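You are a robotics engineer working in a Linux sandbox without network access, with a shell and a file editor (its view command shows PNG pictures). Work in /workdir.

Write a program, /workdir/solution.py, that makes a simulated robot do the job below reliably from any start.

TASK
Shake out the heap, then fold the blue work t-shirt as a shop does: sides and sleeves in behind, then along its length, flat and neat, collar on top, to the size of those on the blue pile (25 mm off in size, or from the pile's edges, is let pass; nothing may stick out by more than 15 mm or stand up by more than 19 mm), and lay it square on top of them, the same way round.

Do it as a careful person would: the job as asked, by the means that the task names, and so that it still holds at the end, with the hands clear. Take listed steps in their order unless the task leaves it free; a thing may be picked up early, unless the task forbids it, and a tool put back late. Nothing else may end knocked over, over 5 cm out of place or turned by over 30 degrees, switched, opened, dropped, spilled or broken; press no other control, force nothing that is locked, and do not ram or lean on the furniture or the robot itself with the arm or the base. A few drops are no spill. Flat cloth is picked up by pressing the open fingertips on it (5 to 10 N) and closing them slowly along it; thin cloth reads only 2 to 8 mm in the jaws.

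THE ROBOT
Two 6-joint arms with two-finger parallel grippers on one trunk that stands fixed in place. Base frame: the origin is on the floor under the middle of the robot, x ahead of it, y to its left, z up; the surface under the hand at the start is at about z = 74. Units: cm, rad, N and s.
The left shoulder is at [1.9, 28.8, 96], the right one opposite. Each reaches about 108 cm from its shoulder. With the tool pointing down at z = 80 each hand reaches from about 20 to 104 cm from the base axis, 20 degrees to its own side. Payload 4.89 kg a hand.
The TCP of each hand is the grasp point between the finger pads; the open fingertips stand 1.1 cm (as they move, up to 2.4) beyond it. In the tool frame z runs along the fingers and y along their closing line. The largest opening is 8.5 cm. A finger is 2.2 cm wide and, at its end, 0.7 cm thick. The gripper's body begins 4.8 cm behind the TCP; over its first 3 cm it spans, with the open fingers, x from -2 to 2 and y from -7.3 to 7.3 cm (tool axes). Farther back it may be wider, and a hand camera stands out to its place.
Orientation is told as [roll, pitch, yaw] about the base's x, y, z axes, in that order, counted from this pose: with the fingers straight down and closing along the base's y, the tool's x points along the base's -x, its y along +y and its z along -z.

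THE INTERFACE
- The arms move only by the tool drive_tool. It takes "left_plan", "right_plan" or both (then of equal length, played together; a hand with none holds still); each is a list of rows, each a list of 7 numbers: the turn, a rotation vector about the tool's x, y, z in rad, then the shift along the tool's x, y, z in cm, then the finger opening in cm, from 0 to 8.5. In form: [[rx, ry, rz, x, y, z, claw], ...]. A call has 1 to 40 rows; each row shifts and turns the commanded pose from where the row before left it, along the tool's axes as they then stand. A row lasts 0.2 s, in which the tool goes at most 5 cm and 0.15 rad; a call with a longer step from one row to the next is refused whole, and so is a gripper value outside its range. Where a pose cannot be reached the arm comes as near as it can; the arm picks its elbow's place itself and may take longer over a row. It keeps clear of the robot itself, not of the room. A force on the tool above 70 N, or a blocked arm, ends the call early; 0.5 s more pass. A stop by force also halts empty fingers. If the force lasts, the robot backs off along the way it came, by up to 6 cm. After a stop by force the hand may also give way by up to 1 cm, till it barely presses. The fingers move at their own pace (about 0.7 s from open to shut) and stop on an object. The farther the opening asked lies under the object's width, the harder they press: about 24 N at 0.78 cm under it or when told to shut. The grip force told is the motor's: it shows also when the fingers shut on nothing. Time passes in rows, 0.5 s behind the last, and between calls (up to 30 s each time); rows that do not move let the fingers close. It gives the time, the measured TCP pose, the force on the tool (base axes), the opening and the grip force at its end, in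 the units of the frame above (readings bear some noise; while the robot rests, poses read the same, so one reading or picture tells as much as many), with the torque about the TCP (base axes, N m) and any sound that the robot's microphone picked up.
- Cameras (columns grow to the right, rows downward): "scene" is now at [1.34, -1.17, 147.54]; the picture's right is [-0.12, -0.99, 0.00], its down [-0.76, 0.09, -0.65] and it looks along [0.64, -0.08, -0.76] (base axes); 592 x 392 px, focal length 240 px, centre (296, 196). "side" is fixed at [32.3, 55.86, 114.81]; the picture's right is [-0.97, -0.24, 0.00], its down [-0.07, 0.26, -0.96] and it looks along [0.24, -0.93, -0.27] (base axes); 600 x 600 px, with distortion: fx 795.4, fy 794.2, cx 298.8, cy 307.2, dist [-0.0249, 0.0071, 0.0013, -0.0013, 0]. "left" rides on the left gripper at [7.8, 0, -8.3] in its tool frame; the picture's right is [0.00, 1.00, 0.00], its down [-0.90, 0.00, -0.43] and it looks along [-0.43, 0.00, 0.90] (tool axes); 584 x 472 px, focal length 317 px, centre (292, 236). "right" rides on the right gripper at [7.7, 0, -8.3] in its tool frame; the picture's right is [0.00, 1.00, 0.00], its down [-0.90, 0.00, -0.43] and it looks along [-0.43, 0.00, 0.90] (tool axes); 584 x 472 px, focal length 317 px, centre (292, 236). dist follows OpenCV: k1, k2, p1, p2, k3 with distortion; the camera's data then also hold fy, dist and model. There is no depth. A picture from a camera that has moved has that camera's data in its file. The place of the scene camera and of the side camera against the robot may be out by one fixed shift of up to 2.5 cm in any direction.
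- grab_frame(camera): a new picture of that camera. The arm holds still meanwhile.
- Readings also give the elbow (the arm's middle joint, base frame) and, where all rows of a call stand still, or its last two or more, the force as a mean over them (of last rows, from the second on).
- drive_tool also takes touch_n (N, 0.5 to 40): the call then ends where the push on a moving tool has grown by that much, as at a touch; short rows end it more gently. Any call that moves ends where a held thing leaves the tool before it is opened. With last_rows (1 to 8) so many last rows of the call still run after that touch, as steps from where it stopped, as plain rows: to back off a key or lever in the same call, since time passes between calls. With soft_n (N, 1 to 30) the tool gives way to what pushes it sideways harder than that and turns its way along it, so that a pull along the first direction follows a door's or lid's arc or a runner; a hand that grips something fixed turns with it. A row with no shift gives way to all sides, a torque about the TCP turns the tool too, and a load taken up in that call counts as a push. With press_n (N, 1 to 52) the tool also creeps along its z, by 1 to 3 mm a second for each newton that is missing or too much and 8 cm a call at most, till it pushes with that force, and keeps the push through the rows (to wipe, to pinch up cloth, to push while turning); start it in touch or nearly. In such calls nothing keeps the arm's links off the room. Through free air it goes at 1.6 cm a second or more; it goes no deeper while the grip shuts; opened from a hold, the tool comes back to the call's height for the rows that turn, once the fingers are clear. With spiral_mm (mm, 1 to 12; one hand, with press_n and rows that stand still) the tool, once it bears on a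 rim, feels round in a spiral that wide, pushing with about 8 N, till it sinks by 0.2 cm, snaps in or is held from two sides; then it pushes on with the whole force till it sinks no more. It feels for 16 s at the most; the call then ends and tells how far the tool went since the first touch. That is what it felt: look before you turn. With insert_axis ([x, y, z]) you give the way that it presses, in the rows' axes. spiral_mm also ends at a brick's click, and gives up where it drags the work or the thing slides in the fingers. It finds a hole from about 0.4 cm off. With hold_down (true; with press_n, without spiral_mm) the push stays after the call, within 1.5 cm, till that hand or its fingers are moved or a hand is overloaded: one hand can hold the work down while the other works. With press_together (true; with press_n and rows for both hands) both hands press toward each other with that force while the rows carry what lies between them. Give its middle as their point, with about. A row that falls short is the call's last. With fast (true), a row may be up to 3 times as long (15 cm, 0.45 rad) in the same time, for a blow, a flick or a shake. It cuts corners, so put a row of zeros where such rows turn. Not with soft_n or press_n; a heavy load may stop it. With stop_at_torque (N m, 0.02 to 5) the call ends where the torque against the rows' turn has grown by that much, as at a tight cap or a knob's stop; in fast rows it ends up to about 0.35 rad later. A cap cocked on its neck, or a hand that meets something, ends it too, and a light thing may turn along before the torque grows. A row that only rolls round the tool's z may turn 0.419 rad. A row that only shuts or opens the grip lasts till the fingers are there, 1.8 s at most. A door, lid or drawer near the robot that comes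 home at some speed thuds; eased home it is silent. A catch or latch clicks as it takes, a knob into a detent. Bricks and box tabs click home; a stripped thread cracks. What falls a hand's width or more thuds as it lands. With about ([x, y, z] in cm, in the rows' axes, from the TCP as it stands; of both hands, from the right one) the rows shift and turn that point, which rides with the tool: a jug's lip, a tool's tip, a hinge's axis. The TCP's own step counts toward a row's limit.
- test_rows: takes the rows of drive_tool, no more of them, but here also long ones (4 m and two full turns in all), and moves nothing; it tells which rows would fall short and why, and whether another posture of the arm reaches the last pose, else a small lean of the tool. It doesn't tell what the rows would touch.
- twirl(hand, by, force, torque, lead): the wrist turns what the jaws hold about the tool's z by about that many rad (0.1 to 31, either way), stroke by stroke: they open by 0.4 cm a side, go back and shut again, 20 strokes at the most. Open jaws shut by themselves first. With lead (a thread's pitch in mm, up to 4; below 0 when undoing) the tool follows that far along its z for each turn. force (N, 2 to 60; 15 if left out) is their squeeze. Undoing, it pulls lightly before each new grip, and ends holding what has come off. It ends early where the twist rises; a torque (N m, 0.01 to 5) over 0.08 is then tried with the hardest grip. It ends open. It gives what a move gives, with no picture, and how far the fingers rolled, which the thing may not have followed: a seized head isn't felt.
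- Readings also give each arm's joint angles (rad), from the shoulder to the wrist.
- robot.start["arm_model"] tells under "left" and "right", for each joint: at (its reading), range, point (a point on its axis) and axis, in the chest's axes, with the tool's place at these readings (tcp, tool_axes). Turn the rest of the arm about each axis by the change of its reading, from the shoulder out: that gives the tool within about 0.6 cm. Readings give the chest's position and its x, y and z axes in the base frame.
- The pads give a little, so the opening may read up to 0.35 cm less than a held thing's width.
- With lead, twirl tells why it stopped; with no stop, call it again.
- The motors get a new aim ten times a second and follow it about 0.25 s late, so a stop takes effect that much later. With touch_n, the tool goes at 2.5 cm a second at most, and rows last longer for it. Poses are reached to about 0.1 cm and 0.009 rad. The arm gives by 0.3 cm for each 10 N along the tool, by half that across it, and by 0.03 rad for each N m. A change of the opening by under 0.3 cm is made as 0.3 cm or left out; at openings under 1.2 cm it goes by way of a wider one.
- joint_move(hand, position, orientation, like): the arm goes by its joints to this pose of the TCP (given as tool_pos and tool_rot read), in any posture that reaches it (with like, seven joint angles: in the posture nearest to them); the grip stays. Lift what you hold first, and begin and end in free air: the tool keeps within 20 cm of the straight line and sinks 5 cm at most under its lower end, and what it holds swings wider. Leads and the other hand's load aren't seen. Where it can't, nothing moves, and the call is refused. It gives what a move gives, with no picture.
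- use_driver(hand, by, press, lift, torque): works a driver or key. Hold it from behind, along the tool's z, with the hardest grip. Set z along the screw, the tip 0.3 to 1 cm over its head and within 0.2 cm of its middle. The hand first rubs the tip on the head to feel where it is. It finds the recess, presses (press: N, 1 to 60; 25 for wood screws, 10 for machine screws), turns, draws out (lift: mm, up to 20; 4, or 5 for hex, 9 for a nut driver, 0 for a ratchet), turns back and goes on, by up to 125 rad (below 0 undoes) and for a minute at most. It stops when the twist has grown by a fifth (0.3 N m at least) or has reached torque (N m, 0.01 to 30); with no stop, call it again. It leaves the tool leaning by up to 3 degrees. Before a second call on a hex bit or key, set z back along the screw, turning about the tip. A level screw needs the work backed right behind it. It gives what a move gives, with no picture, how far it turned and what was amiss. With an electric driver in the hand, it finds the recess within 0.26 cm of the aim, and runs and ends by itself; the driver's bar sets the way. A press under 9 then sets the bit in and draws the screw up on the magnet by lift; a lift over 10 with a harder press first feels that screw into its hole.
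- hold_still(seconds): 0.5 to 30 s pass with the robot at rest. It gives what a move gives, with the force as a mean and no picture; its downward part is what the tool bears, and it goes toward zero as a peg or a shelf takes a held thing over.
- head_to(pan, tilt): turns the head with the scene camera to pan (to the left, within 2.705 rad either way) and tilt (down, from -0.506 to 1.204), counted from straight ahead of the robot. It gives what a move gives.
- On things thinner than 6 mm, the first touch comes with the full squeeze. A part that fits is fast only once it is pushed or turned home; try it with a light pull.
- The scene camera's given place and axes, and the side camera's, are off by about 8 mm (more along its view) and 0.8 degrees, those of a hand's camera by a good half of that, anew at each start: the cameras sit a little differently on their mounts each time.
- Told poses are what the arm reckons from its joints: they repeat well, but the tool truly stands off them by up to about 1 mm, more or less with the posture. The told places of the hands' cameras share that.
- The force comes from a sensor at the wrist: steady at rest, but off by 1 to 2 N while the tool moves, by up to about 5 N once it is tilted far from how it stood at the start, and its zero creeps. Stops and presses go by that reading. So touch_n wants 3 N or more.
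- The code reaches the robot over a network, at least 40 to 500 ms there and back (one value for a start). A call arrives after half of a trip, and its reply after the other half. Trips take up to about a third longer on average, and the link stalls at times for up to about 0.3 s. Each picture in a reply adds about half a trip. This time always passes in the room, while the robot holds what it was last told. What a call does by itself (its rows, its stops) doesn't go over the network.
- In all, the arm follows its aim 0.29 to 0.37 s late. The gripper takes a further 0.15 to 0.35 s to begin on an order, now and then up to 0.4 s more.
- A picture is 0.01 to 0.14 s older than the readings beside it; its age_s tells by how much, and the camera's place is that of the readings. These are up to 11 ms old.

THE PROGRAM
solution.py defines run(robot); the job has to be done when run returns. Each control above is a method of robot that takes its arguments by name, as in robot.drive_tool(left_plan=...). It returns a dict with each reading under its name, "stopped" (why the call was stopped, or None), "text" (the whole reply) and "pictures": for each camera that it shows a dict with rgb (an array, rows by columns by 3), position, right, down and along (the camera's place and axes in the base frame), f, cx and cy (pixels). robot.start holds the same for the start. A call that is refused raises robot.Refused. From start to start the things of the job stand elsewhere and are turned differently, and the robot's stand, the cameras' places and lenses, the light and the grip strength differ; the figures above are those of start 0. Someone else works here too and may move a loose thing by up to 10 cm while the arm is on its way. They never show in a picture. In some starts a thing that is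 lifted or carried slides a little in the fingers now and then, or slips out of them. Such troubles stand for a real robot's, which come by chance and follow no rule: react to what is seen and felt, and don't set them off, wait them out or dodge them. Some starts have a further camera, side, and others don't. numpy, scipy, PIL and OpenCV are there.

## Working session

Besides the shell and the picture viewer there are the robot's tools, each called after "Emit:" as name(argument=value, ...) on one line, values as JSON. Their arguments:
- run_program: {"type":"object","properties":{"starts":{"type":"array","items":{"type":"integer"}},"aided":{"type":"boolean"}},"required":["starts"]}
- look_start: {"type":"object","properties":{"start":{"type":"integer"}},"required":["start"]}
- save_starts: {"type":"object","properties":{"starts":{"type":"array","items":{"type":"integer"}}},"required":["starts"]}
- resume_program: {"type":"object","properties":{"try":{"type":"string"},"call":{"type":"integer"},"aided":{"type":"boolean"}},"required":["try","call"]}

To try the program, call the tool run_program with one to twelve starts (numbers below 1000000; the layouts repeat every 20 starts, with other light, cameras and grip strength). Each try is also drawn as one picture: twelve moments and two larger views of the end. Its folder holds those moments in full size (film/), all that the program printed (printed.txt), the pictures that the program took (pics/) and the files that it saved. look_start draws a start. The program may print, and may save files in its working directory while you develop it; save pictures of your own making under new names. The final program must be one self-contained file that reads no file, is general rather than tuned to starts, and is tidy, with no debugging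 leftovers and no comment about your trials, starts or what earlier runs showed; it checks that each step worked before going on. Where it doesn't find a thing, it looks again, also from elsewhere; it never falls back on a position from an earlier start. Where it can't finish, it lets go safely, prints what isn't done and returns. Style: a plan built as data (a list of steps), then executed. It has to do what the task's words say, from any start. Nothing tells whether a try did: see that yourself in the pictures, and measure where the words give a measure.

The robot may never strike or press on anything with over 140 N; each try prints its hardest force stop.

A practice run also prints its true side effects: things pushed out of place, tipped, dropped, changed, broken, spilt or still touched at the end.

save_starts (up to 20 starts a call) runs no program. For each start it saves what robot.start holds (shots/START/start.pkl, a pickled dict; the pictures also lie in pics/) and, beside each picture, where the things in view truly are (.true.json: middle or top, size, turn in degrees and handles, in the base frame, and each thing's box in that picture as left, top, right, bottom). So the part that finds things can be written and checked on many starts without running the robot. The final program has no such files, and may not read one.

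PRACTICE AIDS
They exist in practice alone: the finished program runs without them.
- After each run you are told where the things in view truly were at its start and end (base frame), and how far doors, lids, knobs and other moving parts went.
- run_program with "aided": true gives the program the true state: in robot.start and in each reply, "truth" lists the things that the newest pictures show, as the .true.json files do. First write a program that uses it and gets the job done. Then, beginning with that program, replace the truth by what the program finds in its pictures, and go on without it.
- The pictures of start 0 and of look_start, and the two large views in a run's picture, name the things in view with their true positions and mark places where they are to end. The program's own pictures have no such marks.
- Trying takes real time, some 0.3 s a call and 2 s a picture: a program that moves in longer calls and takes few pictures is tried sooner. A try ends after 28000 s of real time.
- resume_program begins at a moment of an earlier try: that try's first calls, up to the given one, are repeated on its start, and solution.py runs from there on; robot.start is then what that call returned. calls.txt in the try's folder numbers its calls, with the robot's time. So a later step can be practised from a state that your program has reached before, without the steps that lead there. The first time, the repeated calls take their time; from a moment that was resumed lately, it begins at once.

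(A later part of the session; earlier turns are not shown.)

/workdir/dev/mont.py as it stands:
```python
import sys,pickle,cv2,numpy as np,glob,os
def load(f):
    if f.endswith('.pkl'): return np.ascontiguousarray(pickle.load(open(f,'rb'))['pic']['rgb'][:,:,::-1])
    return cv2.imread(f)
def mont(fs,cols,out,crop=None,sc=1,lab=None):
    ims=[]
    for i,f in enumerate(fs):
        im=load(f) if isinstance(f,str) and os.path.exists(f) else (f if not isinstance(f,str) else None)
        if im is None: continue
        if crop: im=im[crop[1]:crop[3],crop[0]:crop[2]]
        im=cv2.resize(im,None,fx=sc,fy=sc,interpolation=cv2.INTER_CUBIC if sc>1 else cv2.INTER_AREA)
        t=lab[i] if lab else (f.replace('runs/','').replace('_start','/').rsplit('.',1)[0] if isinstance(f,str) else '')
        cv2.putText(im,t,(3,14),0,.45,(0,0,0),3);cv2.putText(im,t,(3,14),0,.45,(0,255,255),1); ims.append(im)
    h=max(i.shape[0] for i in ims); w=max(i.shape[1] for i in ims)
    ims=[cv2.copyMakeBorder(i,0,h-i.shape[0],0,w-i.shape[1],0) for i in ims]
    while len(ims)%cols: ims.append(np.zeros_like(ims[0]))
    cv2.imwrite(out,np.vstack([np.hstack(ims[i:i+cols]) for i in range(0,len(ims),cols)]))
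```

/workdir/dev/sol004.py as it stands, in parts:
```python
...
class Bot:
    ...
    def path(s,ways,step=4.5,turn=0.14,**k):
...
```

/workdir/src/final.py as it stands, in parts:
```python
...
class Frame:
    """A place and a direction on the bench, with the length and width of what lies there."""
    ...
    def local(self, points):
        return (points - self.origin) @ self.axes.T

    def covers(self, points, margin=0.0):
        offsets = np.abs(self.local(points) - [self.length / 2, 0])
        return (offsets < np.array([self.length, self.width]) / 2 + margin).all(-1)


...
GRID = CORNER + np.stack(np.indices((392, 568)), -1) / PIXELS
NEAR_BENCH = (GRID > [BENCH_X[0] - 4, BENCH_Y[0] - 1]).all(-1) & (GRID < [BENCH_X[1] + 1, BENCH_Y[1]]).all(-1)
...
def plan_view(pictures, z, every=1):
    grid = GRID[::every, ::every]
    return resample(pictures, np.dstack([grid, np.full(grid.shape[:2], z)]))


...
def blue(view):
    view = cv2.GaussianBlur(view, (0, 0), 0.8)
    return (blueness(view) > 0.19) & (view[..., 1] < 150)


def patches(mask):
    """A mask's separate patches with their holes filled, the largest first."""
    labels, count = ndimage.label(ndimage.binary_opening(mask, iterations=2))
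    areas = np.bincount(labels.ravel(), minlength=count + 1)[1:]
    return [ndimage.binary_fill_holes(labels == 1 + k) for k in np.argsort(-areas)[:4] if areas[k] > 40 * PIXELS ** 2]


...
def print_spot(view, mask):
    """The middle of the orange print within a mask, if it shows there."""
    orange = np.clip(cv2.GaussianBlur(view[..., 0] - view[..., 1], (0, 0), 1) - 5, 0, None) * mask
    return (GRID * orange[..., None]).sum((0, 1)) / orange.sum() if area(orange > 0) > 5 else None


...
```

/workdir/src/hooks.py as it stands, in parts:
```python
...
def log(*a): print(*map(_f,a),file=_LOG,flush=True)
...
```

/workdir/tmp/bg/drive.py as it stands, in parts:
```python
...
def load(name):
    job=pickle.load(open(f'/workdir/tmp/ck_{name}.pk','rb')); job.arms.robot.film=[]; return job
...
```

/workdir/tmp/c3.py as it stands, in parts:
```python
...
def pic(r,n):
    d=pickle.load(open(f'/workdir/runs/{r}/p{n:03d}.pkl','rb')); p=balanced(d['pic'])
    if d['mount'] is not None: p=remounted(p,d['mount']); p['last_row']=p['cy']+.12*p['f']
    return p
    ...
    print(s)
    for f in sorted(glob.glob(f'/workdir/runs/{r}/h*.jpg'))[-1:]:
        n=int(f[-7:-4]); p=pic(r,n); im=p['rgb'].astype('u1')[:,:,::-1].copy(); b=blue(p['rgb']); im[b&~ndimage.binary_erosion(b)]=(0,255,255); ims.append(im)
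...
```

```bash
cd /workdir; cat tmp/stage.py; python tmp/stage.py 022 "[29,21,23,24,25,27,28,31,36,38,39]" lay_face_down 4 "dict(k=5,y=(-48,32))"; sed -n '/STEP shake_out/,$p' runs/022_start30/log.txt | grep -v "pic " | cut -c1-200
```

```text
import sys,glob,re,os; sys.path.insert(0,'/workdir/dev')
from zoom import *
from mont import *
def stage(r,tag,k=5,x=(28,108),y=(-48,28),z=74.6,which=0):
    fs=sorted(glob.glob(f'/workdir/runs/{r}/v*_{tag}.pkl'))
    if len(fs)<=max(which,0): return np.zeros((int((x[1]-x[0])*k),int((y[1]-y[0])*k),3),'u1')
    n=int(fs[which].split('/')[-1][1:4]); im=zoom(r,(n-2,n),x=x,y=y,z=z,k=k); cv2.putText(im,f'{r[9:]} {tag} {n}',(40,14),0,.5,(0,0,255),1); return im
if __name__=='__main__':
    b=sys.argv[1]; ks=eval(sys.argv[2]); tags=sys.argv[3].split(','); kw=eval(sys.argv[5]) if len(sys.argv)>5 else {}
    mont([stage(f'{b}_start{k}',t,**kw) for k in ks for t in tags],int(sys.argv[4]),'/workdir/tmp/a.png')
STEP shake_out None
#29 t=31.9 dt=2.9 n=5 r=3 |[58.4,-8.8,116.1] w=8.53 F=[0,0,0] |[38.0,-38.0,132.0] w=4.05 F=[0,0,0] 
#31 t=34.0 dt=2.1 n=2 r=2 |[62.6,-9.0,120.1] w=8.53 F=[0,0,0] |[38.0,-38.0,132.0] w=4.05 F=[0,1,1] 
#33 t=37.1 dt=3.1 n=6 r=3 |[38.0,46.0,132.3] w=3.97 F=[0,0,0] |[38.0,-38.0,132.0] w=4.05 F=[0,1,0] 
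#34 t=39.0 dt=1.9 n=6 r=2 |[37.9,46.0,132.4] w=3.97 F=[0,0,0] |[74.3,-17.7,94.4] w=8.48 F=[1,1,0] 
  pinch (right) (([66.8,-15.5],0.7))
#36 t=41.2 dt=2.2 n=6 r=37 |[38.0,46.0,132.3] w=3.97 F=[0,0,0] |[66.9,-15.4,77.3] w=4.67 F=[-3,1,14] 
#37 t=48.3 dt=7.1 n=8 r=227 |[38.0,46.0,132.3] w=3.97 F=[0,0,0] |[67.0,-15.5,77.7] w=0.41 F=[1,0,7] 
#38 t=54.0 dt=5.7 n=20 r=100 |[38.0,46.0,131.9] w=3.97 F=[0,0,0] |[45.5,-3.2,157.2] w=0.35 F=[-2,1,1] 
  hangs 74.25
#40 t=57.5 dt=3.5 n=13 r=82 |[38.0,46.0,131.9] w=3.97 F=[0,0,0] |[58.2,-31.6,109.3] w=0.32 F=[-1,0,0] 
#42 t=59.9 dt=2.4 n=6 r=42 |[55.4,5.8,94.4] w=8.48 F=[0,0,0] |[58.2,-31.6,109.4] w=0.32 F=[0,1,1] 
  pinch (left) (([49.8,5.5],0.21))
#44 t=61.6 dt=1.7 n=4 r=29 |[49.8,5.4,76.9] w=4.51 F=[0,0,1] |[58.1,-31.7,109.3] w=0.32 F=[-1,0,1] 
#45 t=68.7 dt=7.1 n=8 r=115 |[49.9,5.3,76.8] w=0.49 F=[0,0,7] |[58.1,-31.6,109.4] w=0.32 F=[-1,0,1] 
#46 t=73.5 dt=4.8 n=20 r=108 |[44.9,-0.6,157.0] w=0.41 F=[0,1,-1] |[37.9,-38.0,131.9] w=4.05 F=[0,0,1] 
  hangs 75.5
#48 t=77.1 dt=3.6 n=13 r=59 |[58.0,21.1,110.4] w=0.41 F=[0,0,0] |[38.0,-37.9,131.9] w=4.05 F=[0,0,0] 
#50 t=79.9 dt=2.8 n=5 r=39 |[58.0,21.0,110.5] w=0.41 F=[0,1,0] |[60.6,-29.8,94.5] w=8.53 F=[0,0,0] 
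  pinch (right) (([55.4,-27.1],-0.07))
#52 t=81.7 dt=1.8 n=4 r=26 |[58.0,21.0,110.5] w=0.41 F=[1,1,0] |[55.4,-27.1,76.8] w=4.51 F=[0,1,0] 
#53 t=88.8 dt=7.1 n=8 r=170 |[58.0,21.0,110.5] w=0.41 F=[1,0,0] |[55.4,-27.1,76.8] w=0.49 F=[1,2,8] 
#54 t=91.7 dt=2.9 n=10 r=51 |[45.4,26.0,150.0] w=0.41 F=[0,-1,-1] |[45.6,-29.9,149.6] w=0.43 F=[0,1,-1] 
#55 t=98.2 dt=6.5 n=14 r=71 |[45.3,39.0,149.9] w=0.24 F=[0,-3,-1] |[45.6,-42.3,149.6] w=0.43 F=[-1,4,0] 
#56 t=101.5 dt=3.3 n=12 r=34 |[45.4,38.1,150.0] w=0.24 F=[0,-2,-1] |[45.5,-41.7,150.0] w=0.43 F=[0,2,-1] 
  hangs 51.25
  hang 51.25 False 79.8 print True
#58 t=107.8 dt=6.3 n=23 r=91 |[94.1,37.6,89.8] w=4.48 F=[0,0,0] |[94.3,-41.7,89.8] w=4.48 F=[0,1,0] 
#59 t=111.1 dt=3.3 n=8 r=14 |[38.1,46.3,132.0] w=4.08 F=[0,0,0] |[38.1,-38.0,132.2] w=4.08 F=[0,0,0] 
#60 t=113.0 dt=1.9 n=6 r=2 |[58.1,-9.0,116.1] w=8.53 F=[0,0,0] |[38.1,-38.1,132.0] w=4.08 F=[0,0,0] 
#62 t=115.1 dt=2.1 n=2 r=2 |[62.8,-8.9,120.1] w=8.53 F=[0,0,0] |[37.9,-37.9,132.0] w=4.08 F=[0,1,0] 
  pairs ((2.06,[[97.8,33.0],[51.2,-21.8]]),(1.95,[[100.2,20.0],[51.2,-21.8]]),(1.93,[[97.8,33.0],[50.2,-18.8]]))
STEP take_hem None
  pinch (left,right) (([97.1,31.8],-0.71),([52.2,-20.7],2.43))
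#64 t=120.2 dt=5.1 n=14 r=17 |[97.0,31.6,77.0] w=3.97 F=[0,0,0] |[52.0,-20.4,76.9] w=4.08 F=[0,1,0] 
#65 t=123.7 dt=3.5 n=8 r=64 |[97.1,31.6,76.7] w=0.41 F=[0,0,7] |[52.1,-20.4,76.6] w=0.27 F=[1,2,7] 
#66 t=127.1 dt=3.4 n=12 r=97 |[45.6,29.9,149.6] w=0.35 F=[0,-1,0] |[46.0,-33.9,149.6] w=0.27 F=[-1,2,0] 
#67 t=129.7 dt=2.6 n=9 r=41 |[45.7,33.7,149.7] w=0.35 F=[0,-3,0] |[46.0,-37.4,149.7] w=0.27 F=[-1,4,0] stopped in row 5 (left hand): the force on the tool changed by as much as was asked; the c
#68 t=133.0 dt=3.3 n=12 r=41 |[45.5,33.1,149.9] w=0.35 F=[0,-2,0] |[45.4,-37.1,149.8] w=0.27 F=[-1,3,0] 
  hangs 52.25
  hang 52.25 False 70.17 print False
#70 t=140.3 dt=7.3 n=23 r=101 |[95.0,28.4,89.8] w=4.48 F=[0,0,0] |[95.1,-41.7,89.9] w=4.51 F=[0,0,0] 
#71 t=143.6 dt=3.3 n=12 r=4 |[38.1,46.0,132.1] w=3.97 F=[0,0,0] |[37.9,-38.3,131.9] w=4.0 F=[-1,0,0] 
#72 t=146.5 dt=2.9 n=6 r=3 |[58.2,-8.8,116.1] w=8.53 F=[0,0,0] |[38.0,-38.0,132.0] w=4.0 F=[0,0,0] 
#74 t=147.7 dt=1.2 n=2 r=1 |[62.7,-9.0,120.2] w=8.53 F=[0,0,0] |[38.0,-38.0,132.0] w=4.0 F=[0,0,0] 
  pairs ((2.8,[[48.5,15.0],[48.2,-31.2]]),(1.39,[[48.5,15.0],[100.8,-41.2]]),(1.38,[[48.2,-31.2],[95.0,30.8]]))
  pinch (left,right) (([49.4,13.9],-3.14),([49.3,-30.3],3.14))
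#76 t=152.0 dt=4.3 n=15 r=8 |[49.6,14.1,76.9] w=4.0 F=[0,0,0] |[49.7,-30.4,77.0] w=4.0 F=[0,0,0] 
#77 t=159.1 dt=7.1 n=8 r=124 |[49.6,14.1,76.6] w=0.32 F=[0,-1,7] |[49.7,-30.3,76.6] w=0.51 F=[0,2,7] 
#78 t=161.9 dt=2.8 n=10 r=53 |[45.5,19.2,149.6] w=0.27 F=[0,0,-1] |[45.4,-22.5,149.6] w=0.43 F=[-2,1,0] 
#79 t=164.8 dt=2.9 n=21 r=31 |[45.6,23.5,149.6] w=0.27 F=[0,0,-1] |[45.4,-26.8,149.6] w=0.27 F=[-1,0,1] stopped in row 6 (left hand): the force on the tool changed by as much as was asked; the c
#80 t=168.1 dt=3.3 n=12 r=42 |[45.3,22.9,150.0] w=0.27 F=[0,0,-1] |[45.4,-26.8,149.9] w=0.0 F=[-1,0,1] 
SETBACK take_hem the shirt has slipped from a hand
#81 t=169.9 dt=1.8 n=2 r=14 |[45.3,22.9,150.0] w=0.27 F=[0,0,-1] |[45.4,-26.8,149.9] w=4.51 F=[-1,0,1] 
#82 t=171.8 dt=1.9 n=6 r=16 |[45.3,22.9,150.0] w=0.27 F=[1,0,-1] |[38.0,-38.0,132.0] w=4.0 F=[0,0,0] 
#83 t=175.6 dt=3.8 n=15 r=72 |[73.8,-12.2,82.1] w=0.27 F=[0,0,0] |[38.0,-38.0,132.0] w=4.0 F=[0,0,0] 
#84 t=177.9 dt=2.3 n=2 r=49 |[73.8,-12.2,92.1] w=4.48 F=[0,0,0] |[38.0,-38.0,132.0] w=4.51 F=[0,0,0] 
#85 t=180.4 dt=2.5 n=9 r=4 |[37.9,45.9,131.8] w=3.97 F=[0,0,0] |[38.1,-37.9,132.1] w=4.0 F=[0,1,0] 
#86 t=182.6 dt=2.2 n=3 r=2 |[63.4,42.2,115.2] w=8.53 F=[0,1,0] |[37.9,-38.0,132.0] w=4.0 F=[0,0,1] 
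#88 t=184.7 dt=2.1 n=2 r=2 |[68.3,41.8,118.0] w=8.53 F=[0,0,0] |[38.0,-38.0,132.0] w=4.0 F=[0,0,0] 
  neck (F(77.2,46.3,194.0deg,0.0x0.0),0.46)
  collar (F(77.3,46.0,194.0deg,35.9x27.5),0.46) ((14.1,13.9),(13.9,13.9),(13.5,13.6),(13.2,13.4),(13.2,13.4))
  pile F(77.3,46.0,194.0deg,35.9x27.5) 77.76
#90 t=187.8 dt=3.1 n=5 r=3 |[58.4,-8.8,115.9] w=8.53 F=[0,1,0] |[38.0,-38.0,132.1] w=4.0 F=[0,0,0] 
#92 t=189.2 dt=1.4 n=2 r=1 |[62.7,-9.1,120.2] w=8.53 F=[0,0,0] |[38.0,-38.0,132.0] w=4.0 F=[0,0,0] 
  pairs ((0.96,[[48.8,-26.5],[36.0,4.0]]),(0.85,[[34.2,0.2],[48.8,-26.5]]),(0.6,[[34.2,0.2],[77.2,-11.0]]))
STEP take_hem None
  pinch (left,right) (([36.8,2.8],-2.72),([49.3,-25.2],3.56))
#94 t=194.1 dt=4.9 n=15 r=30 |[36.9,3.0,76.8] w=4.0 F=[0,0,0] |[49.6,-25.1,77.0] w=4.0 F=[0,0,1] 
#95 t=201.2 dt=7.1 n=8 r=111 |[36.9,2.9,76.6] w=0.41 F=[-1,1,8] |[49.6,-25.1,76.8] w=0.43 F=[-1,0,7] 
#96 t=203.9 dt=2.7 n=10 r=57 |[45.0,12.1,149.6] w=0.32 F=[1,0,0] |[45.4,-16.6,149.6] w=0.43 F=[-2,0,0] 
#97 t=210.2 dt=6.3 n=28 r=140 |[45.3,24.9,149.6] w=0.0 F=[0,0,0] |[45.5,-29.1,149.6] w=0.43 F=[-1,1,0] stopped in row 14 (left hand): the held thing left the tool; the commanded pose is now the
#98 t=213.4 dt=3.2 n=12 r=43 |[45.4,24.7,149.9] w=0.0 F=[0,0,0] |[45.4,-28.6,150.0] w=0.43 F=[-1,0,0] 
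SETBACK take_hem the shirt has slipped from a hand
#99 t=215.3 dt=1.9 n=2 r=15 |[45.4,24.7,149.9] w=4.51 F=[0,0,0] |[45.4,-28.6,149.9] w=0.43 F=[-1,0,-1] 
#100 t=217.3 dt=2.0 n=6 r=18 |[38.0,45.9,131.9] w=4.05 F=[0,0,0] |[45.4,-28.6,149.9] w=0.43 F=[-1,0,0] 
#101 t=221.2 dt=3.9 n=15 r=67 |[38.0,46.0,131.9] w=4.05 F=[1,0,0] |[74.0,-11.6,82.2] w=0.41 F=[0,0,0] 
#102 t=223.1 dt=1.9 n=2 r=27 |[38.0,46.0,131.9] w=4.51 F=[0,0,1] |[74.0,-11.7,92.1] w=4.51 F=[0,0,0] 
#103 t=225.2 dt=2.1 n=7 r=11 |[38.1,46.0,132.0] w=4.0 F=[0,0,0] |[38.1,-38.1,132.0] w=4.0 F=[0,0,1] 
#104 t=227.1 dt=1.9 n=3 r=3 |[63.5,41.8,115.3] w=8.53 F=[0,1,0] |[38.0,-38.1,132.1] w=4.0 F=[-1,0,0] 
#106 t=228.3 dt=1.2 n=2 r=1 |[68.2,41.7,118.2] w=8.53 F=[0,1,0] |[38.0,-37.9,131.9] w=4.0 F=[0,0,0] 
  neck (F(77.3,46.3,193.0deg,0.0x0.0),0.46)
  collar (F(77.4,45.8,193.0deg,35.9x27.5),0.46) ((14.0,14.0),(13.9,13.9),(13.7,13.6),(13.4,13.2),(13.5,13.1))
  pile F(77.4,45.8,193.0deg,35.9x27.5) 77.76
STEP shake_out None
#108 t=230.4 dt=2.1 n=5 r=2 |[58.1,-8.9,115.8] w=8.53 F=[0,0,0] |[38.0,-38.1,132.1] w=4.0 F=[0,0,1] 
#110 t=231.6 dt=1.2 n=2 r=1 |[62.9,-8.8,120.2] w=8.53 F=[0,0,0] |[38.0,-38.0,132.0] w=4.0 F=[0,0,0] 
#112 t=234.0 dt=2.4 n=6 r=2 |[38.0,45.9,132.0] w=4.0 F=[0,0,0] |[38.0,-37.9,132.0] w=4.0 F=[0,0,0] 
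#113 t=236.0 dt=2.0 n=6 r=3 |[38.1,46.0,132.0] w=4.0 F=[0,1,0] |[57.8,-0.8,94.3] w=8.53 F=[0,0,0] 
  pinch (right) (([51.8,-2.8],0.31))
#115 t=238.1 dt=2.1 n=5 r=15 |[38.0,45.9,132.1] w=4.05 F=[0,0,0] |[51.9,-2.7,77.3] w=4.59 F=[-1,-1,10] 
#116 t=241.3 dt=3.2 n=8 r=58 |[38.0,45.9,132.1] w=4.05 F=[-1,0,0] |[51.9,-2.7,77.1] w=0.35 F=[0,0,6] 
#117 t=246.1 dt=4.8 n=20 r=91 |[38.0,46.0,132.0] w=4.05 F=[0,0,0] |[45.0,-3.4,157.1] w=0.32 F=[-2,1,1] 
  hangs 75.75
#119 t=250.4 dt=4.3 n=13 r=73 |[38.0,46.0,132.0] w=4.05 F=[0,0,0] |[58.1,-31.6,111.0] w=0.32 F=[-1,0,0] 
#121 t=252.8 dt=2.4 n=7 r=34 |[51.7,-10.1,94.4] w=8.48 F=[0,0,0] |[58.1,-31.6,111.0] w=0.32 F=[0,1,0] 
  pinch (left) (([50.9,-8.5],0.3))
#123 t=254.7 dt=1.9 n=5 r=23 |[51.0,-8.7,76.8] w=4.51 F=[0,0,1] |[58.2,-31.7,111.0] w=0.32 F=[-1,0,0] 
#124 t=257.6 dt=2.9 n=8 r=34 |[51.0,-8.7,76.8] w=0.41 F=[1,-1,7] |[58.2,-31.6,111.0] w=0.32 F=[-1,1,0] 
#125 t=263.3 dt=5.7 n=20 r=91 |[45.4,-1.3,157.1] w=0.41 F=[0,1,0] |[38.0,-37.9,132.1] w=4.05 F=[0,0,0] 
  hangs 82.75
#127 t=266.8 dt=3.5 n=13 r=43 |[58.1,21.0,112.0] w=0.41 F=[0,1,1] |[38.0,-37.9,132.1] w=4.05 F=[0,0,0] 
#129 t=269.3 dt=2.5 n=4 r=25 |[58.1,20.9,111.9] w=0.41 F=[0,0,0] |[53.3,-21.6,94.4] w=8.53 F=[0,0,-1] 
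  pinch (right) (([48.6,-19.2],-0.24))
#131 t=272.0 dt=2.7 n=4 r=25 |[58.1,20.9,112.0] w=0.41 F=[0,0,0] |[48.6,-19.1,76.8] w=4.51 F=[0,0,0] 
#132 t=275.3 dt=3.3 n=8 r=37 |[58.1,20.9,112.0] w=0.41 F=[0,1,0] |[48.7,-19.1,76.7] w=0.35 F=[1,-1,7] 
#133 t=278.4 dt=3.1 n=11 r=46 |[45.4,23.8,149.8] w=0.35 F=[0,-1,-1] |[45.7,-27.6,149.7] w=0.35 F=[-1,1,0] 
#134 t=284.5 dt=6.1 n=16 r=72 |[45.4,36.2,149.8] w=0.35 F=[0,-3,0] |[45.7,-39.4,149.6] w=0.35 F=[0,3,0] stopped in row 14 (right hand): the force on the tool changed by as much as was asked; the
#135 t=287.8 dt=3.3 n=12 r=42 |[45.5,35.2,149.9] w=0.35 F=[0,-2,0] |[45.5,-39.1,150.0] w=0.35 F=[-1,2,0] 
  hangs 39.5
  hang 39.5 False 74.34 print False
CAP
```

View /workdir/tmp/a.png

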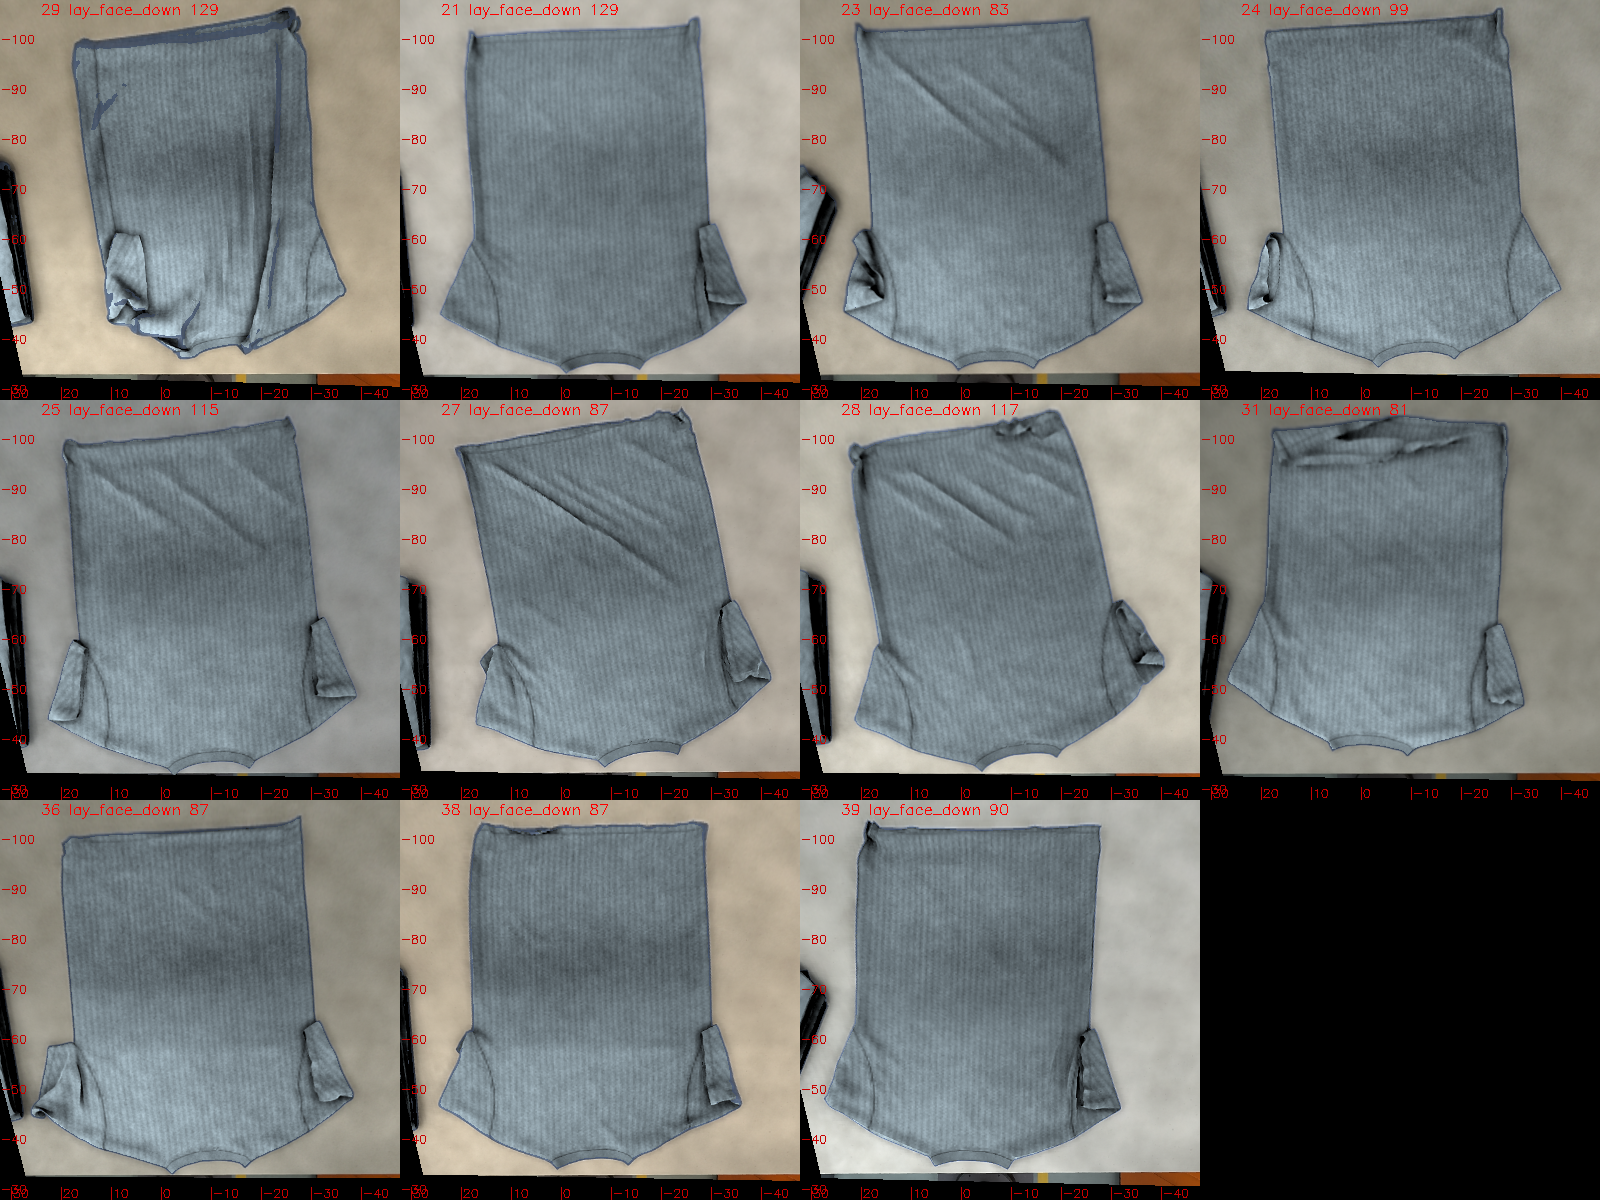

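```bash
cd /workdir; python - <<'EOF'
import sys,glob; sys.path.insert(0,'dev')
from mont import *
import cv2
ims=[]
for r in ('022_start29','022_start30','022_start21','022_start38'):
    for f in sorted(glob.glob(f'runs/{r}/h*.jpg'))[2:]:
        im=cv2.imread(f); cv2.putText(im,r[9:]+' '+f[-7:-4],(4,14),0,.5,(0,0,255),1); ims.append(im)
mont(ims,9,'tmp/a.png')
EOF
sed -n '/STEP shake_out/,/STEP fold_left/p' runs/022_start29/log.txt | grep -E "pinch|pairs|hang |STEP|SETB|n=8 |n=12 |pic scene" | cut -c1-200
```

```text
STEP shake_out None
  pinch (right) (([50.7,2.7],0.88))
#37 t=58.7 dt=7.3 n=8 r=212 |[38.2,46.0,132.0] w=3.96 F=[0,0,0] |[50.8,2.8,77.7] w=0.44 F=[1,0,7] 
#39 pic scene [157.2,[[45.0,0.4,144.6],[52.8,0.7,108.0],[44.3,-5.8,87.0],[50.2,3.4,116.8]],[46.9,-8.2,102.2],0.07]
#41 pic scene [108.7,[[55.5,-28.9,96.1],[64.1,-17.5,76.1],[45.9,-4.0,75.0],[62.3,-17.7,76.7]],[54.4,-23.3,74.1],0.17]
  pinch (left) (([45.1,-5.9],0.48))
#45 t=76.5 dt=3.5 n=8 r=52 |[45.3,-6.0,76.6] w=0.36 F=[1,-2,6] |[58.1,-31.7,109.8] w=0.4 F=[1,0,1] 
#47 pic scene [156.7,[[42.3,-0.7,77.1],[49.2,-13.4,101.4],[47.1,-2.0,156.4],[56.3,-4.1,86.5]],[45.1,3.3,120.2],0.07]
#49 pic scene [111.5,[[54.8,-23.5,74.2],[46.5,-1.2,76.8],[59.5,20.4,110.5],[60.2,-15.3,74.7]],[63.0,18.8,74.2],0.22]
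  pinch (right) (([55.0,-21.5],-0.07))
#53 t=97.9 dt=7.3 n=8 r=121 |[58.1,21.0,112.1] w=0.36 F=[1,-1,-1] |[55.3,-21.4,76.7] w=0.28 F=[1,0,7] 
#56 t=111.9 dt=3.6 n=12 r=40 |[45.5,38.0,150.0] w=0.36 F=[0,-4,-1] |[45.5,-41.6,149.9] w=0.28 F=[0,3,0] 
#57 pic scene [149.2,[[46.1,-42.1,147.6],[43.0,-7.4,118.7],[45.9,36.5,148.5],[48.2,-15.5,102.6]],[47.4,19.9,115.6],0.12]
  hang 43.0 False 79.57 print True
#59 t=122.3 dt=3.5 n=8 r=6 |[37.9,46.0,131.8] w=4.04 F=[0,0,0] |[38.2,-38.0,132.2] w=3.96 F=[0,1,1] 
  pairs ((2.02,[[94.2,39.0],[58.2,13.8]]),(1.97,[[94.2,39.0],[52.2,-19.2]]),(1.75,[[68.0,25.8],[52.2,-19.2]]))
STEP take_hem None
  pinch (left,right) (([93.3,37.9],-0.94),([59.4,13.0],2.21))
#65 t=138.1 dt=7.3 n=8 r=157 |[93.8,37.8,76.8] w=0.44 F=[-1,0,6] |[59.6,12.8,76.6] w=0.36 F=[0,-1,7] 
#68 t=149.4 dt=4.3 n=12 r=43 |[45.4,21.4,149.9] w=0.0 F=[0,-1,0] |[45.4,-25.3,149.9] w=0.36 F=[0,1,1] 
SETBACK take_hem the shirt has slipped from a hand
  pairs ((1.1,[[37.0,-24.2],[70.8,-19.2]]),(0.84,[[37.0,-24.2],[81.5,-13.0]]),(0.64,[[47.2,-26.5],[81.5,-13.0]]))
STEP take_hem None
  pinch (left,right) (([71.5,-18.1],-1.42),([37.8,-23.1],-1.42))
#82 t=177.0 dt=4.0 n=12 r=15 |[71.6,-18.1,76.9] w=4.0 F=[0,1,0] |[37.6,-23.0,77.0] w=4.0 F=[1,1,1] 
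#83 t=184.3 dt=7.3 n=8 r=125 |[71.6,-18.2,76.8] w=0.56 F=[0,-1,7] |[37.7,-23.0,76.7] w=0.4 F=[0,0,7] 
#86 t=197.6 dt=3.4 n=12 r=57 |[45.4,24.8,150.0] w=0.48 F=[0,-3,-2] |[45.3,-28.7,149.9] w=0.24 F=[1,3,1] 
#87 pic scene [150.3,[[46.4,-26.5,145.8],[48.6,-17.9,107.2],[52.1,27.1,116.3],[41.7,6.2,121.9]],[47.7,26.3,142.4],0.12]
  hang 40.0 False 53.47 print False
  pairs ((2.7,[[47.2,-27.5],[92.2,-42.2]]),(1.17,[[89.8,18.0],[57.8,21.0]]),(0.95,[[47.2,-27.5],[89.8,18.0]]))
  pinch (left,right) (([59.0,20.3],1.45),([89.3,16.5],1.45))
#94 t=216.8 dt=4.2 n=12 r=15 |[59.2,20.3,76.9] w=4.0 F=[1,0,0] |[88.9,15.2,77.2] w=4.04 F=[5,2,2] 
#95 t=224.1 dt=7.3 n=8 r=149 |[59.3,20.3,76.6] w=0.4 F=[2,1,8] |[89.4,16.8,76.5] w=0.2 F=[3,0,12] 
#98 t=236.2 dt=3.5 n=12 r=37 |[45.4,18.1,149.9] w=0.36 F=[0,-2,-1] |[45.4,-22.0,150.0] w=0.2 F=[1,4,0] 
#99 pic scene [149.5,[[48.2,-17.3,84.8],[48.5,6.1,98.4],[46.5,15.6,147.8],[46.6,-28.1,116.8]],[44.1,-15.5,137.0],0.13]
  hang 63.25 False 40.08 print False
  pairs ((2.28,[[38.0,-29.5],[54.8,10.2]]),(1.65,[[67.0,-41.2],[105.2,1.5]]),(1.61,[[67.0,-41.2],[101.2,3.2]]))
  pinch (left,right) (([55.1,8.9],-3.54),([39.1,-28.7],2.74))
#107 t=264.0 dt=7.3 n=8 r=92 |[55.6,9.0,76.8] w=0.32 F=[0,-2,7] |[39.2,-28.6,76.6] w=0.4 F=[0,2,7] 
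#110 t=274.8 dt=3.5 n=12 r=34 |[45.4,21.2,149.8] w=0.2 F=[0,-2,-2] |[45.3,-25.2,149.9] w=0.36 F=[1,2,1] 
#111 pic scene [149.3,[[45.9,-22.9,147.8],[44.0,15.3,143.8],[43.2,20.4,91.3],[47.2,-23.6,93.6]],[46.0,-1.4,83.6],0.12]
  hang 73.5 True 46.47 print True
STEP turn_round None
#113 t=284.2 dt=2.6 n=8 r=3 |[37.8,45.8,132.1] w=4.04 F=[0,0,0] |[38.1,-38.0,131.9] w=4.04 F=[0,0,1] 
  pinch (left,right) (([83.0,1.4],-1.61),([42.1,2.9],1.53))
#119 t=299.3 dt=7.3 n=8 r=76 |[83.2,1.3,76.7] w=0.44 F=[0,-1,7] |[42.1,3.0,76.6] w=0.36 F=[0,0,9] 
#122 t=309.9 dt=3.5 n=12 r=33 |[45.4,21.1,149.9] w=0.24 F=[0,-3,-2] |[45.4,-25.0,149.8] w=0.32 F=[1,3,0] 
#123 pic scene [149.7,[[47.1,18.1,149.1],[46.5,-23.1,147.5],[50.9,-20.6,92.3],[39.7,18.2,95.2]],[46.7,-1.4,84.2],0.11]
  hang 68.25 True 46.11 print False
STEP lay_face_down None
STEP fold_left F(37.0,-13.3,7.5deg,65.7x0.0)
```

View /workdir/tmp/a.png

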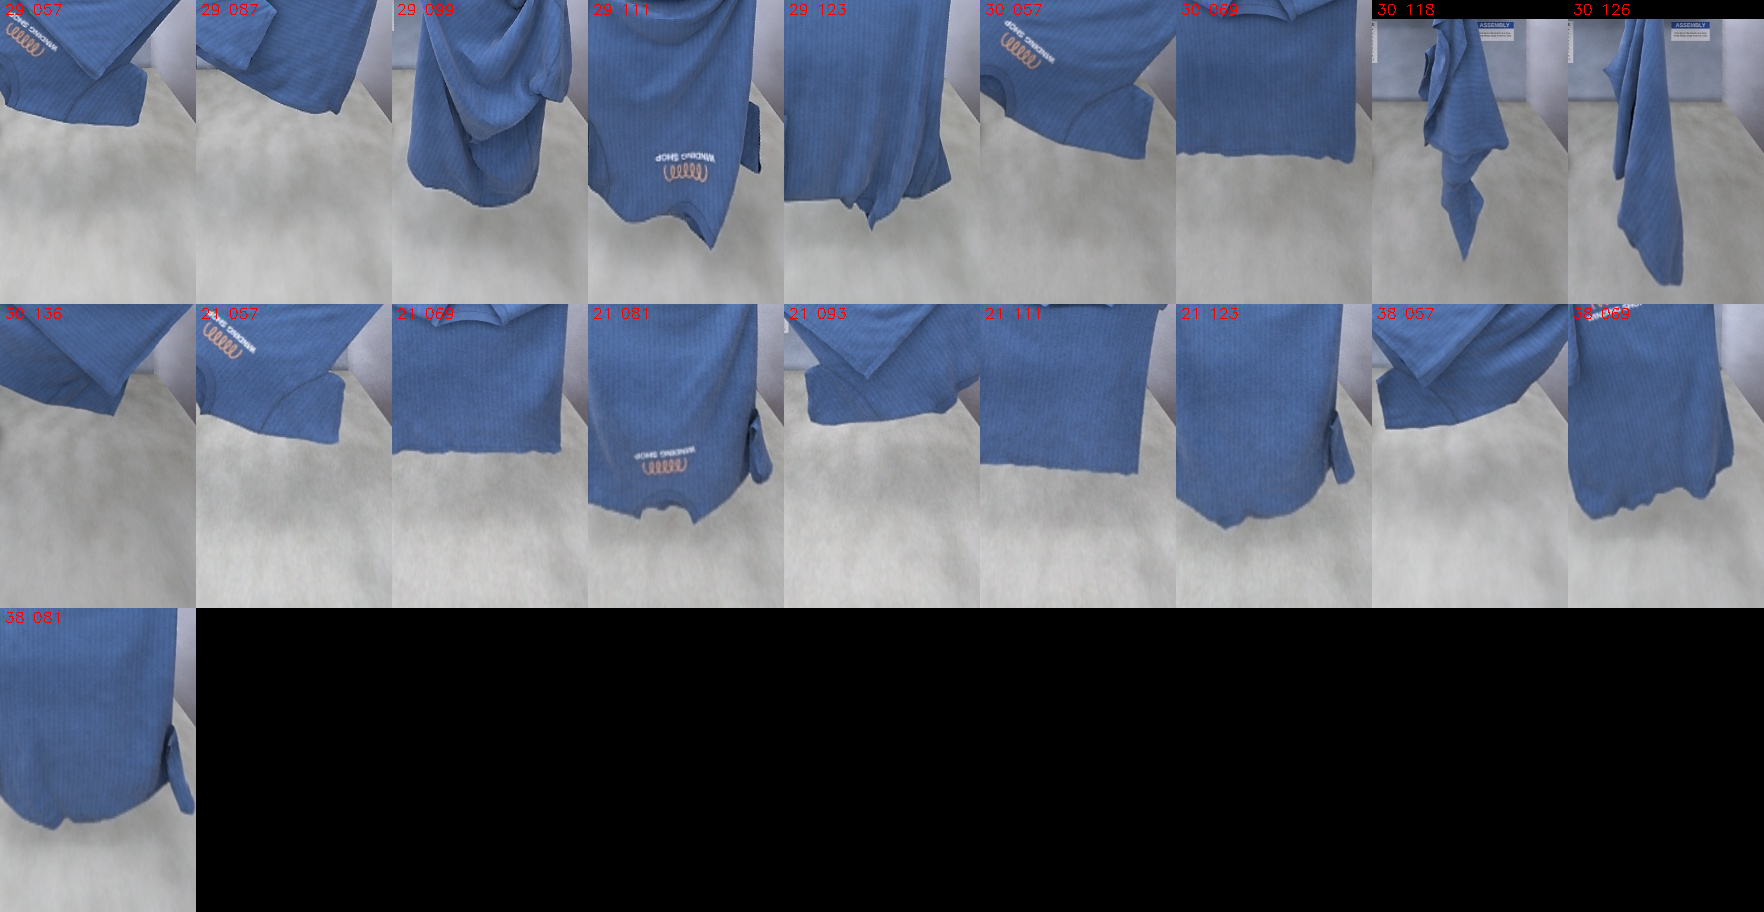

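```bash
cd /workdir; for d in runs/022_start* runs/021_start{0,13,14,15,2}; do echo -n "$d  "; python - "$d" <<'EOF'
import sys,re
L=open(sys.argv[1]+'/log.txt').read(); out=[]
for tag,nxt in (('lay_face_down','fold_left'),('fold_left','fold_right'),('fold_right','fold_length'),('fold_length','lay_on_pile'),('lay_on_pile','XXX')):
    s=L.split('STEP '+tag)[-1].split('STEP '+nxt)[0] if 'STEP '+tag in L else ''
    z=re.findall(r'pic left \[([\d.]+)',s)
    pz=float(re.findall(r'pile F\(\S+\) ([\d.]+)',L)[0])
    out.append(round(float(z[-1])-(74 if tag!='lay_on_pile' else pz),1) if z else None)
print(out)
EOF
done; ls runs/022_start38 | head -30; ls runs/022_start38/pics | tail -n 8; ls runs/022_start38/film; cat runs/022_start38/pics/$(ls runs/022_start38/pics | grep json | tail -n 1); tail -n 3 runs/022_start38/calls.txt | cut -c1-300
```

```text
runs/022_start21  [2.3, 3.7, 4.2, 4.2, 5.0]
runs/022_start23  [3.2, 4.2, 5.2, 4.5, 5.0]
runs/022_start24  [2.6, 4.0, 5.2, 4.6, 5.2]
runs/022_start25  [2.5, 5.1, 4.8, 4.0, 4.9]
runs/022_start27  [2.8, 3.2, 4.9, 4.6, 5.2]
runs/022_start28  [2.6, 3.6, 4.3, 4.1, 5.0]
runs/022_start29  [4.7, 5.0, 5.3, 5.7, None]
runs/022_start30  [None, None, None, None, None]
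runs/022_start31  [2.5, 3.5, 4.9, 4.3, None]
runs/022_start36  [3.3, 3.1, 4.6, 4.7, 5.2]
runs/022_start38  [3.1, 3.1, 4.7, 4.1, 5.6]
runs/022_start39  [2.8, 3.6, 4.4, 4.3, 6.3]
runs/021_start0  [2.1, 3.5, 4.7, 4.4, 4.9]
runs/021_start13  [2.6, 3.4, 4.0, 4.0, 5.6]
runs/021_start14  [3.0, 5.1, 4.8, 4.2, None]
runs/021_start15  [2.1, 4.4, 3.9, 4.2, 4.8]
runs/021_start2  [2.3, 3.0, 3.9, 4.2, 5.2]
calls.txt
film
film.png
final.pkl
h039.jpg
h047.jpg
h057.jpg
h069.jpg
h081.jpg
log.txt
p003.pkl
p005.pkl
p010.pkl
p012.pkl
p014.pkl
p016.pkl
p018.pkl
p020.pkl
p022.pkl
p024.pkl
p026.pkl
p028.pkl
p030.pkl
p032.pkl
p035.pkl
p039.pkl
p041.pkl
p043.pkl
p047.pkl
p049.pkl
161_left.json
161_left.png
172_left.json
172_left.png
174_left.json
174_left.png
176_left.json
176_left.png
00_0s.png
01_24s.png
02_48s.png
03_69s.png
04_96s.png
05_122s.png
06_143s.png
07_181s.png
08_214s.png
09_243s.png
10_290s.png
11_345s.png
{"position": [59.06, 4.2, 84.24], "right": [-1.0, 0.0037, -0.0032], "down": [-0.0022, 0.2226, 0.975], "along": [0.0044, 0.975, -0.2225], "f": 317.2, "cx": 292.0, "cy": 236.0, "age_s": 0.028}149 341.4 s drive_tool
150 343.0 s drive_tool
151 345.4 s drive_tool
```

```bash
cd /workdir; cat tmp/c3.py | head -20; cat > tmp/pr.py <<'EOF'
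import sys,glob,os,re; sys.path.insert(0,'/workdir/tmp'); sys.path.insert(0,'/workdir/dev')
from c3 import *
for R in sorted(glob.glob('/workdir/runs/02[12]_*/final.pkl')):
    r=R.split('/')[-2]; o,a,l,w,z,n=pickle.load(open(R,'rb')); P=Frame(o,a,l,w)
    v,ok=plan_view([pic(r,26),pic(r,28)],z); s0=print_spot(v,ok&P.covers(GRID,-4))
    v,ok=plan_view([pic(r,n-2),pic(r,n)],z+2.5); s=print_spot(v,ok&P.covers(GRID,-4))
    m=[m for m in patches(blue(v)&ok&NEAR_BENCH) if (m&P.covers(GRID,-8)).any()][0]; L=P.local(GRID[m])
    print(r,np.round(P.local(s0),1),np.round(P.local(s)-P.local(s0),1),'along',np.round([L[:,0].min(),L[:,0].max()-l],1),'across',np.round([L[:,1].min()+w/2,L[:,1].max()-w/2],1))
EOF
python tmp/pr.py
```

```text
import sys,glob,pickle,re; sys.path.insert(0,'/workdir/src'); sys.path.insert(0,'/workdir/dev')
import final as S; from final import *
from mont import mont
np.set_printoptions(legacy='1.25',precision=2,suppress=True,linewidth=220)
def pic(r,n):
    d=pickle.load(open(f'/workdir/runs/{r}/p{n:03d}.pkl','rb')); p=balanced(d['pic'])
    if d['mount'] is not None: p=remounted(p,d['mount']); p['last_row']=p['cy']+.12*p['f']
    return p
if __name__=='__main__':
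  ims=[]
  for k in (12,13,14,15,16,17,18,19,0,2,6,9):
    r=f'021_start{k}'; L=open(f'/workdir/runs/{r}/log.txt').read(); job=Job(None); job.pile_z=float(re.findall(r'  pile F.*\) (\S+)',L)[1])
    job.pile=P=see_pile(job,[pic(r,26),pic(r,28)]); s=f'{k} pile {P.length:.1f} {P.width:.1f}'
    for f in sorted(glob.glob(f'/workdir/runs/{r}/v*_fold_length.pkl'))[:1]:
        n=int(f.split('/')[-1][1:4]); view,cloth=shirt_in(job,[pic(r,n-2),pic(r,n)],75.5); F,m=collar_frame(cloth,np.pi); sp=print_spot(view,ndimage.binary_erosion(cloth,iterations=8))
        s+=f' packet {F.length:.1f} {F.width:.1f} {m:.2f} {F.local(sp)}'
    print(s)
    for f in sorted(glob.glob(f'/workdir/runs/{r}/h*.jpg'))[-1:]:
        n=int(f[-7:-4]); p=pic(r,n); im=p['rgb'].astype('u1')[:,:,::-1].copy(); b=blue(p['rgb']); im[b&~ndimage.binary_erosion(b)]=(0,255,255); ims.append(im)
  mont(ims,3,'/workdir/tmp/a.png')
021_start0 [16.5 -0.2] [0.1 1.5] along [0.6 0.6] across [0.6 1.5]
021_start13 [16.4 -0.3] [-1.3 -0.3] along [-0.4 -0.1] across [-0.3  1.4]
021_start15 [16.4 -0.3] [-0.2  0.4] along [-0.5  0.8] across [-0.8  3.2]
021_start2 [16.5 -0.3] [-0.4 -0.2] along [-0.1  0.4] across [-1.9  3. ]
022_start21 [16.5 -0.3] [-1.  -0.5] along [-0.1  0.2] across [-1.5  2.2]
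022_start23 [16.5 -0.4] [ 1.8 -1. ] along [1.8 2.7] across [-1.9  0.8]
022_start24 [16.5 -0.4] [-1.   0.2] along [ 0.2 -0.1] across [-1.2  0.1]
022_start25 [16.5 -0.4] [-1.  -1.1] along [-0.4 -0.1] across [-2.   0.8]
022_start27 [16.5 -0.3] [ 0.2 -0.9] along [0.8 1.4] across [-2.3  1.8]
022_start28 [16.6 -0.3] [-1.3  0.6] along [-0.8 -0.8] across [-1.8  1.8]
022_start36 [16.6 -0.4] [-0.1 -0.3] along [1.  0.7] across [-0.6  0.8]
022_start38 [16.5 -0.3] [-1.   1.3] along [-0.1  0.4] across [-1.4  2.1]
022_start39 [16.6 -0.4] [ 2.8 -1.3] along [1.9 1.7] across [-0.8  1.3]
```

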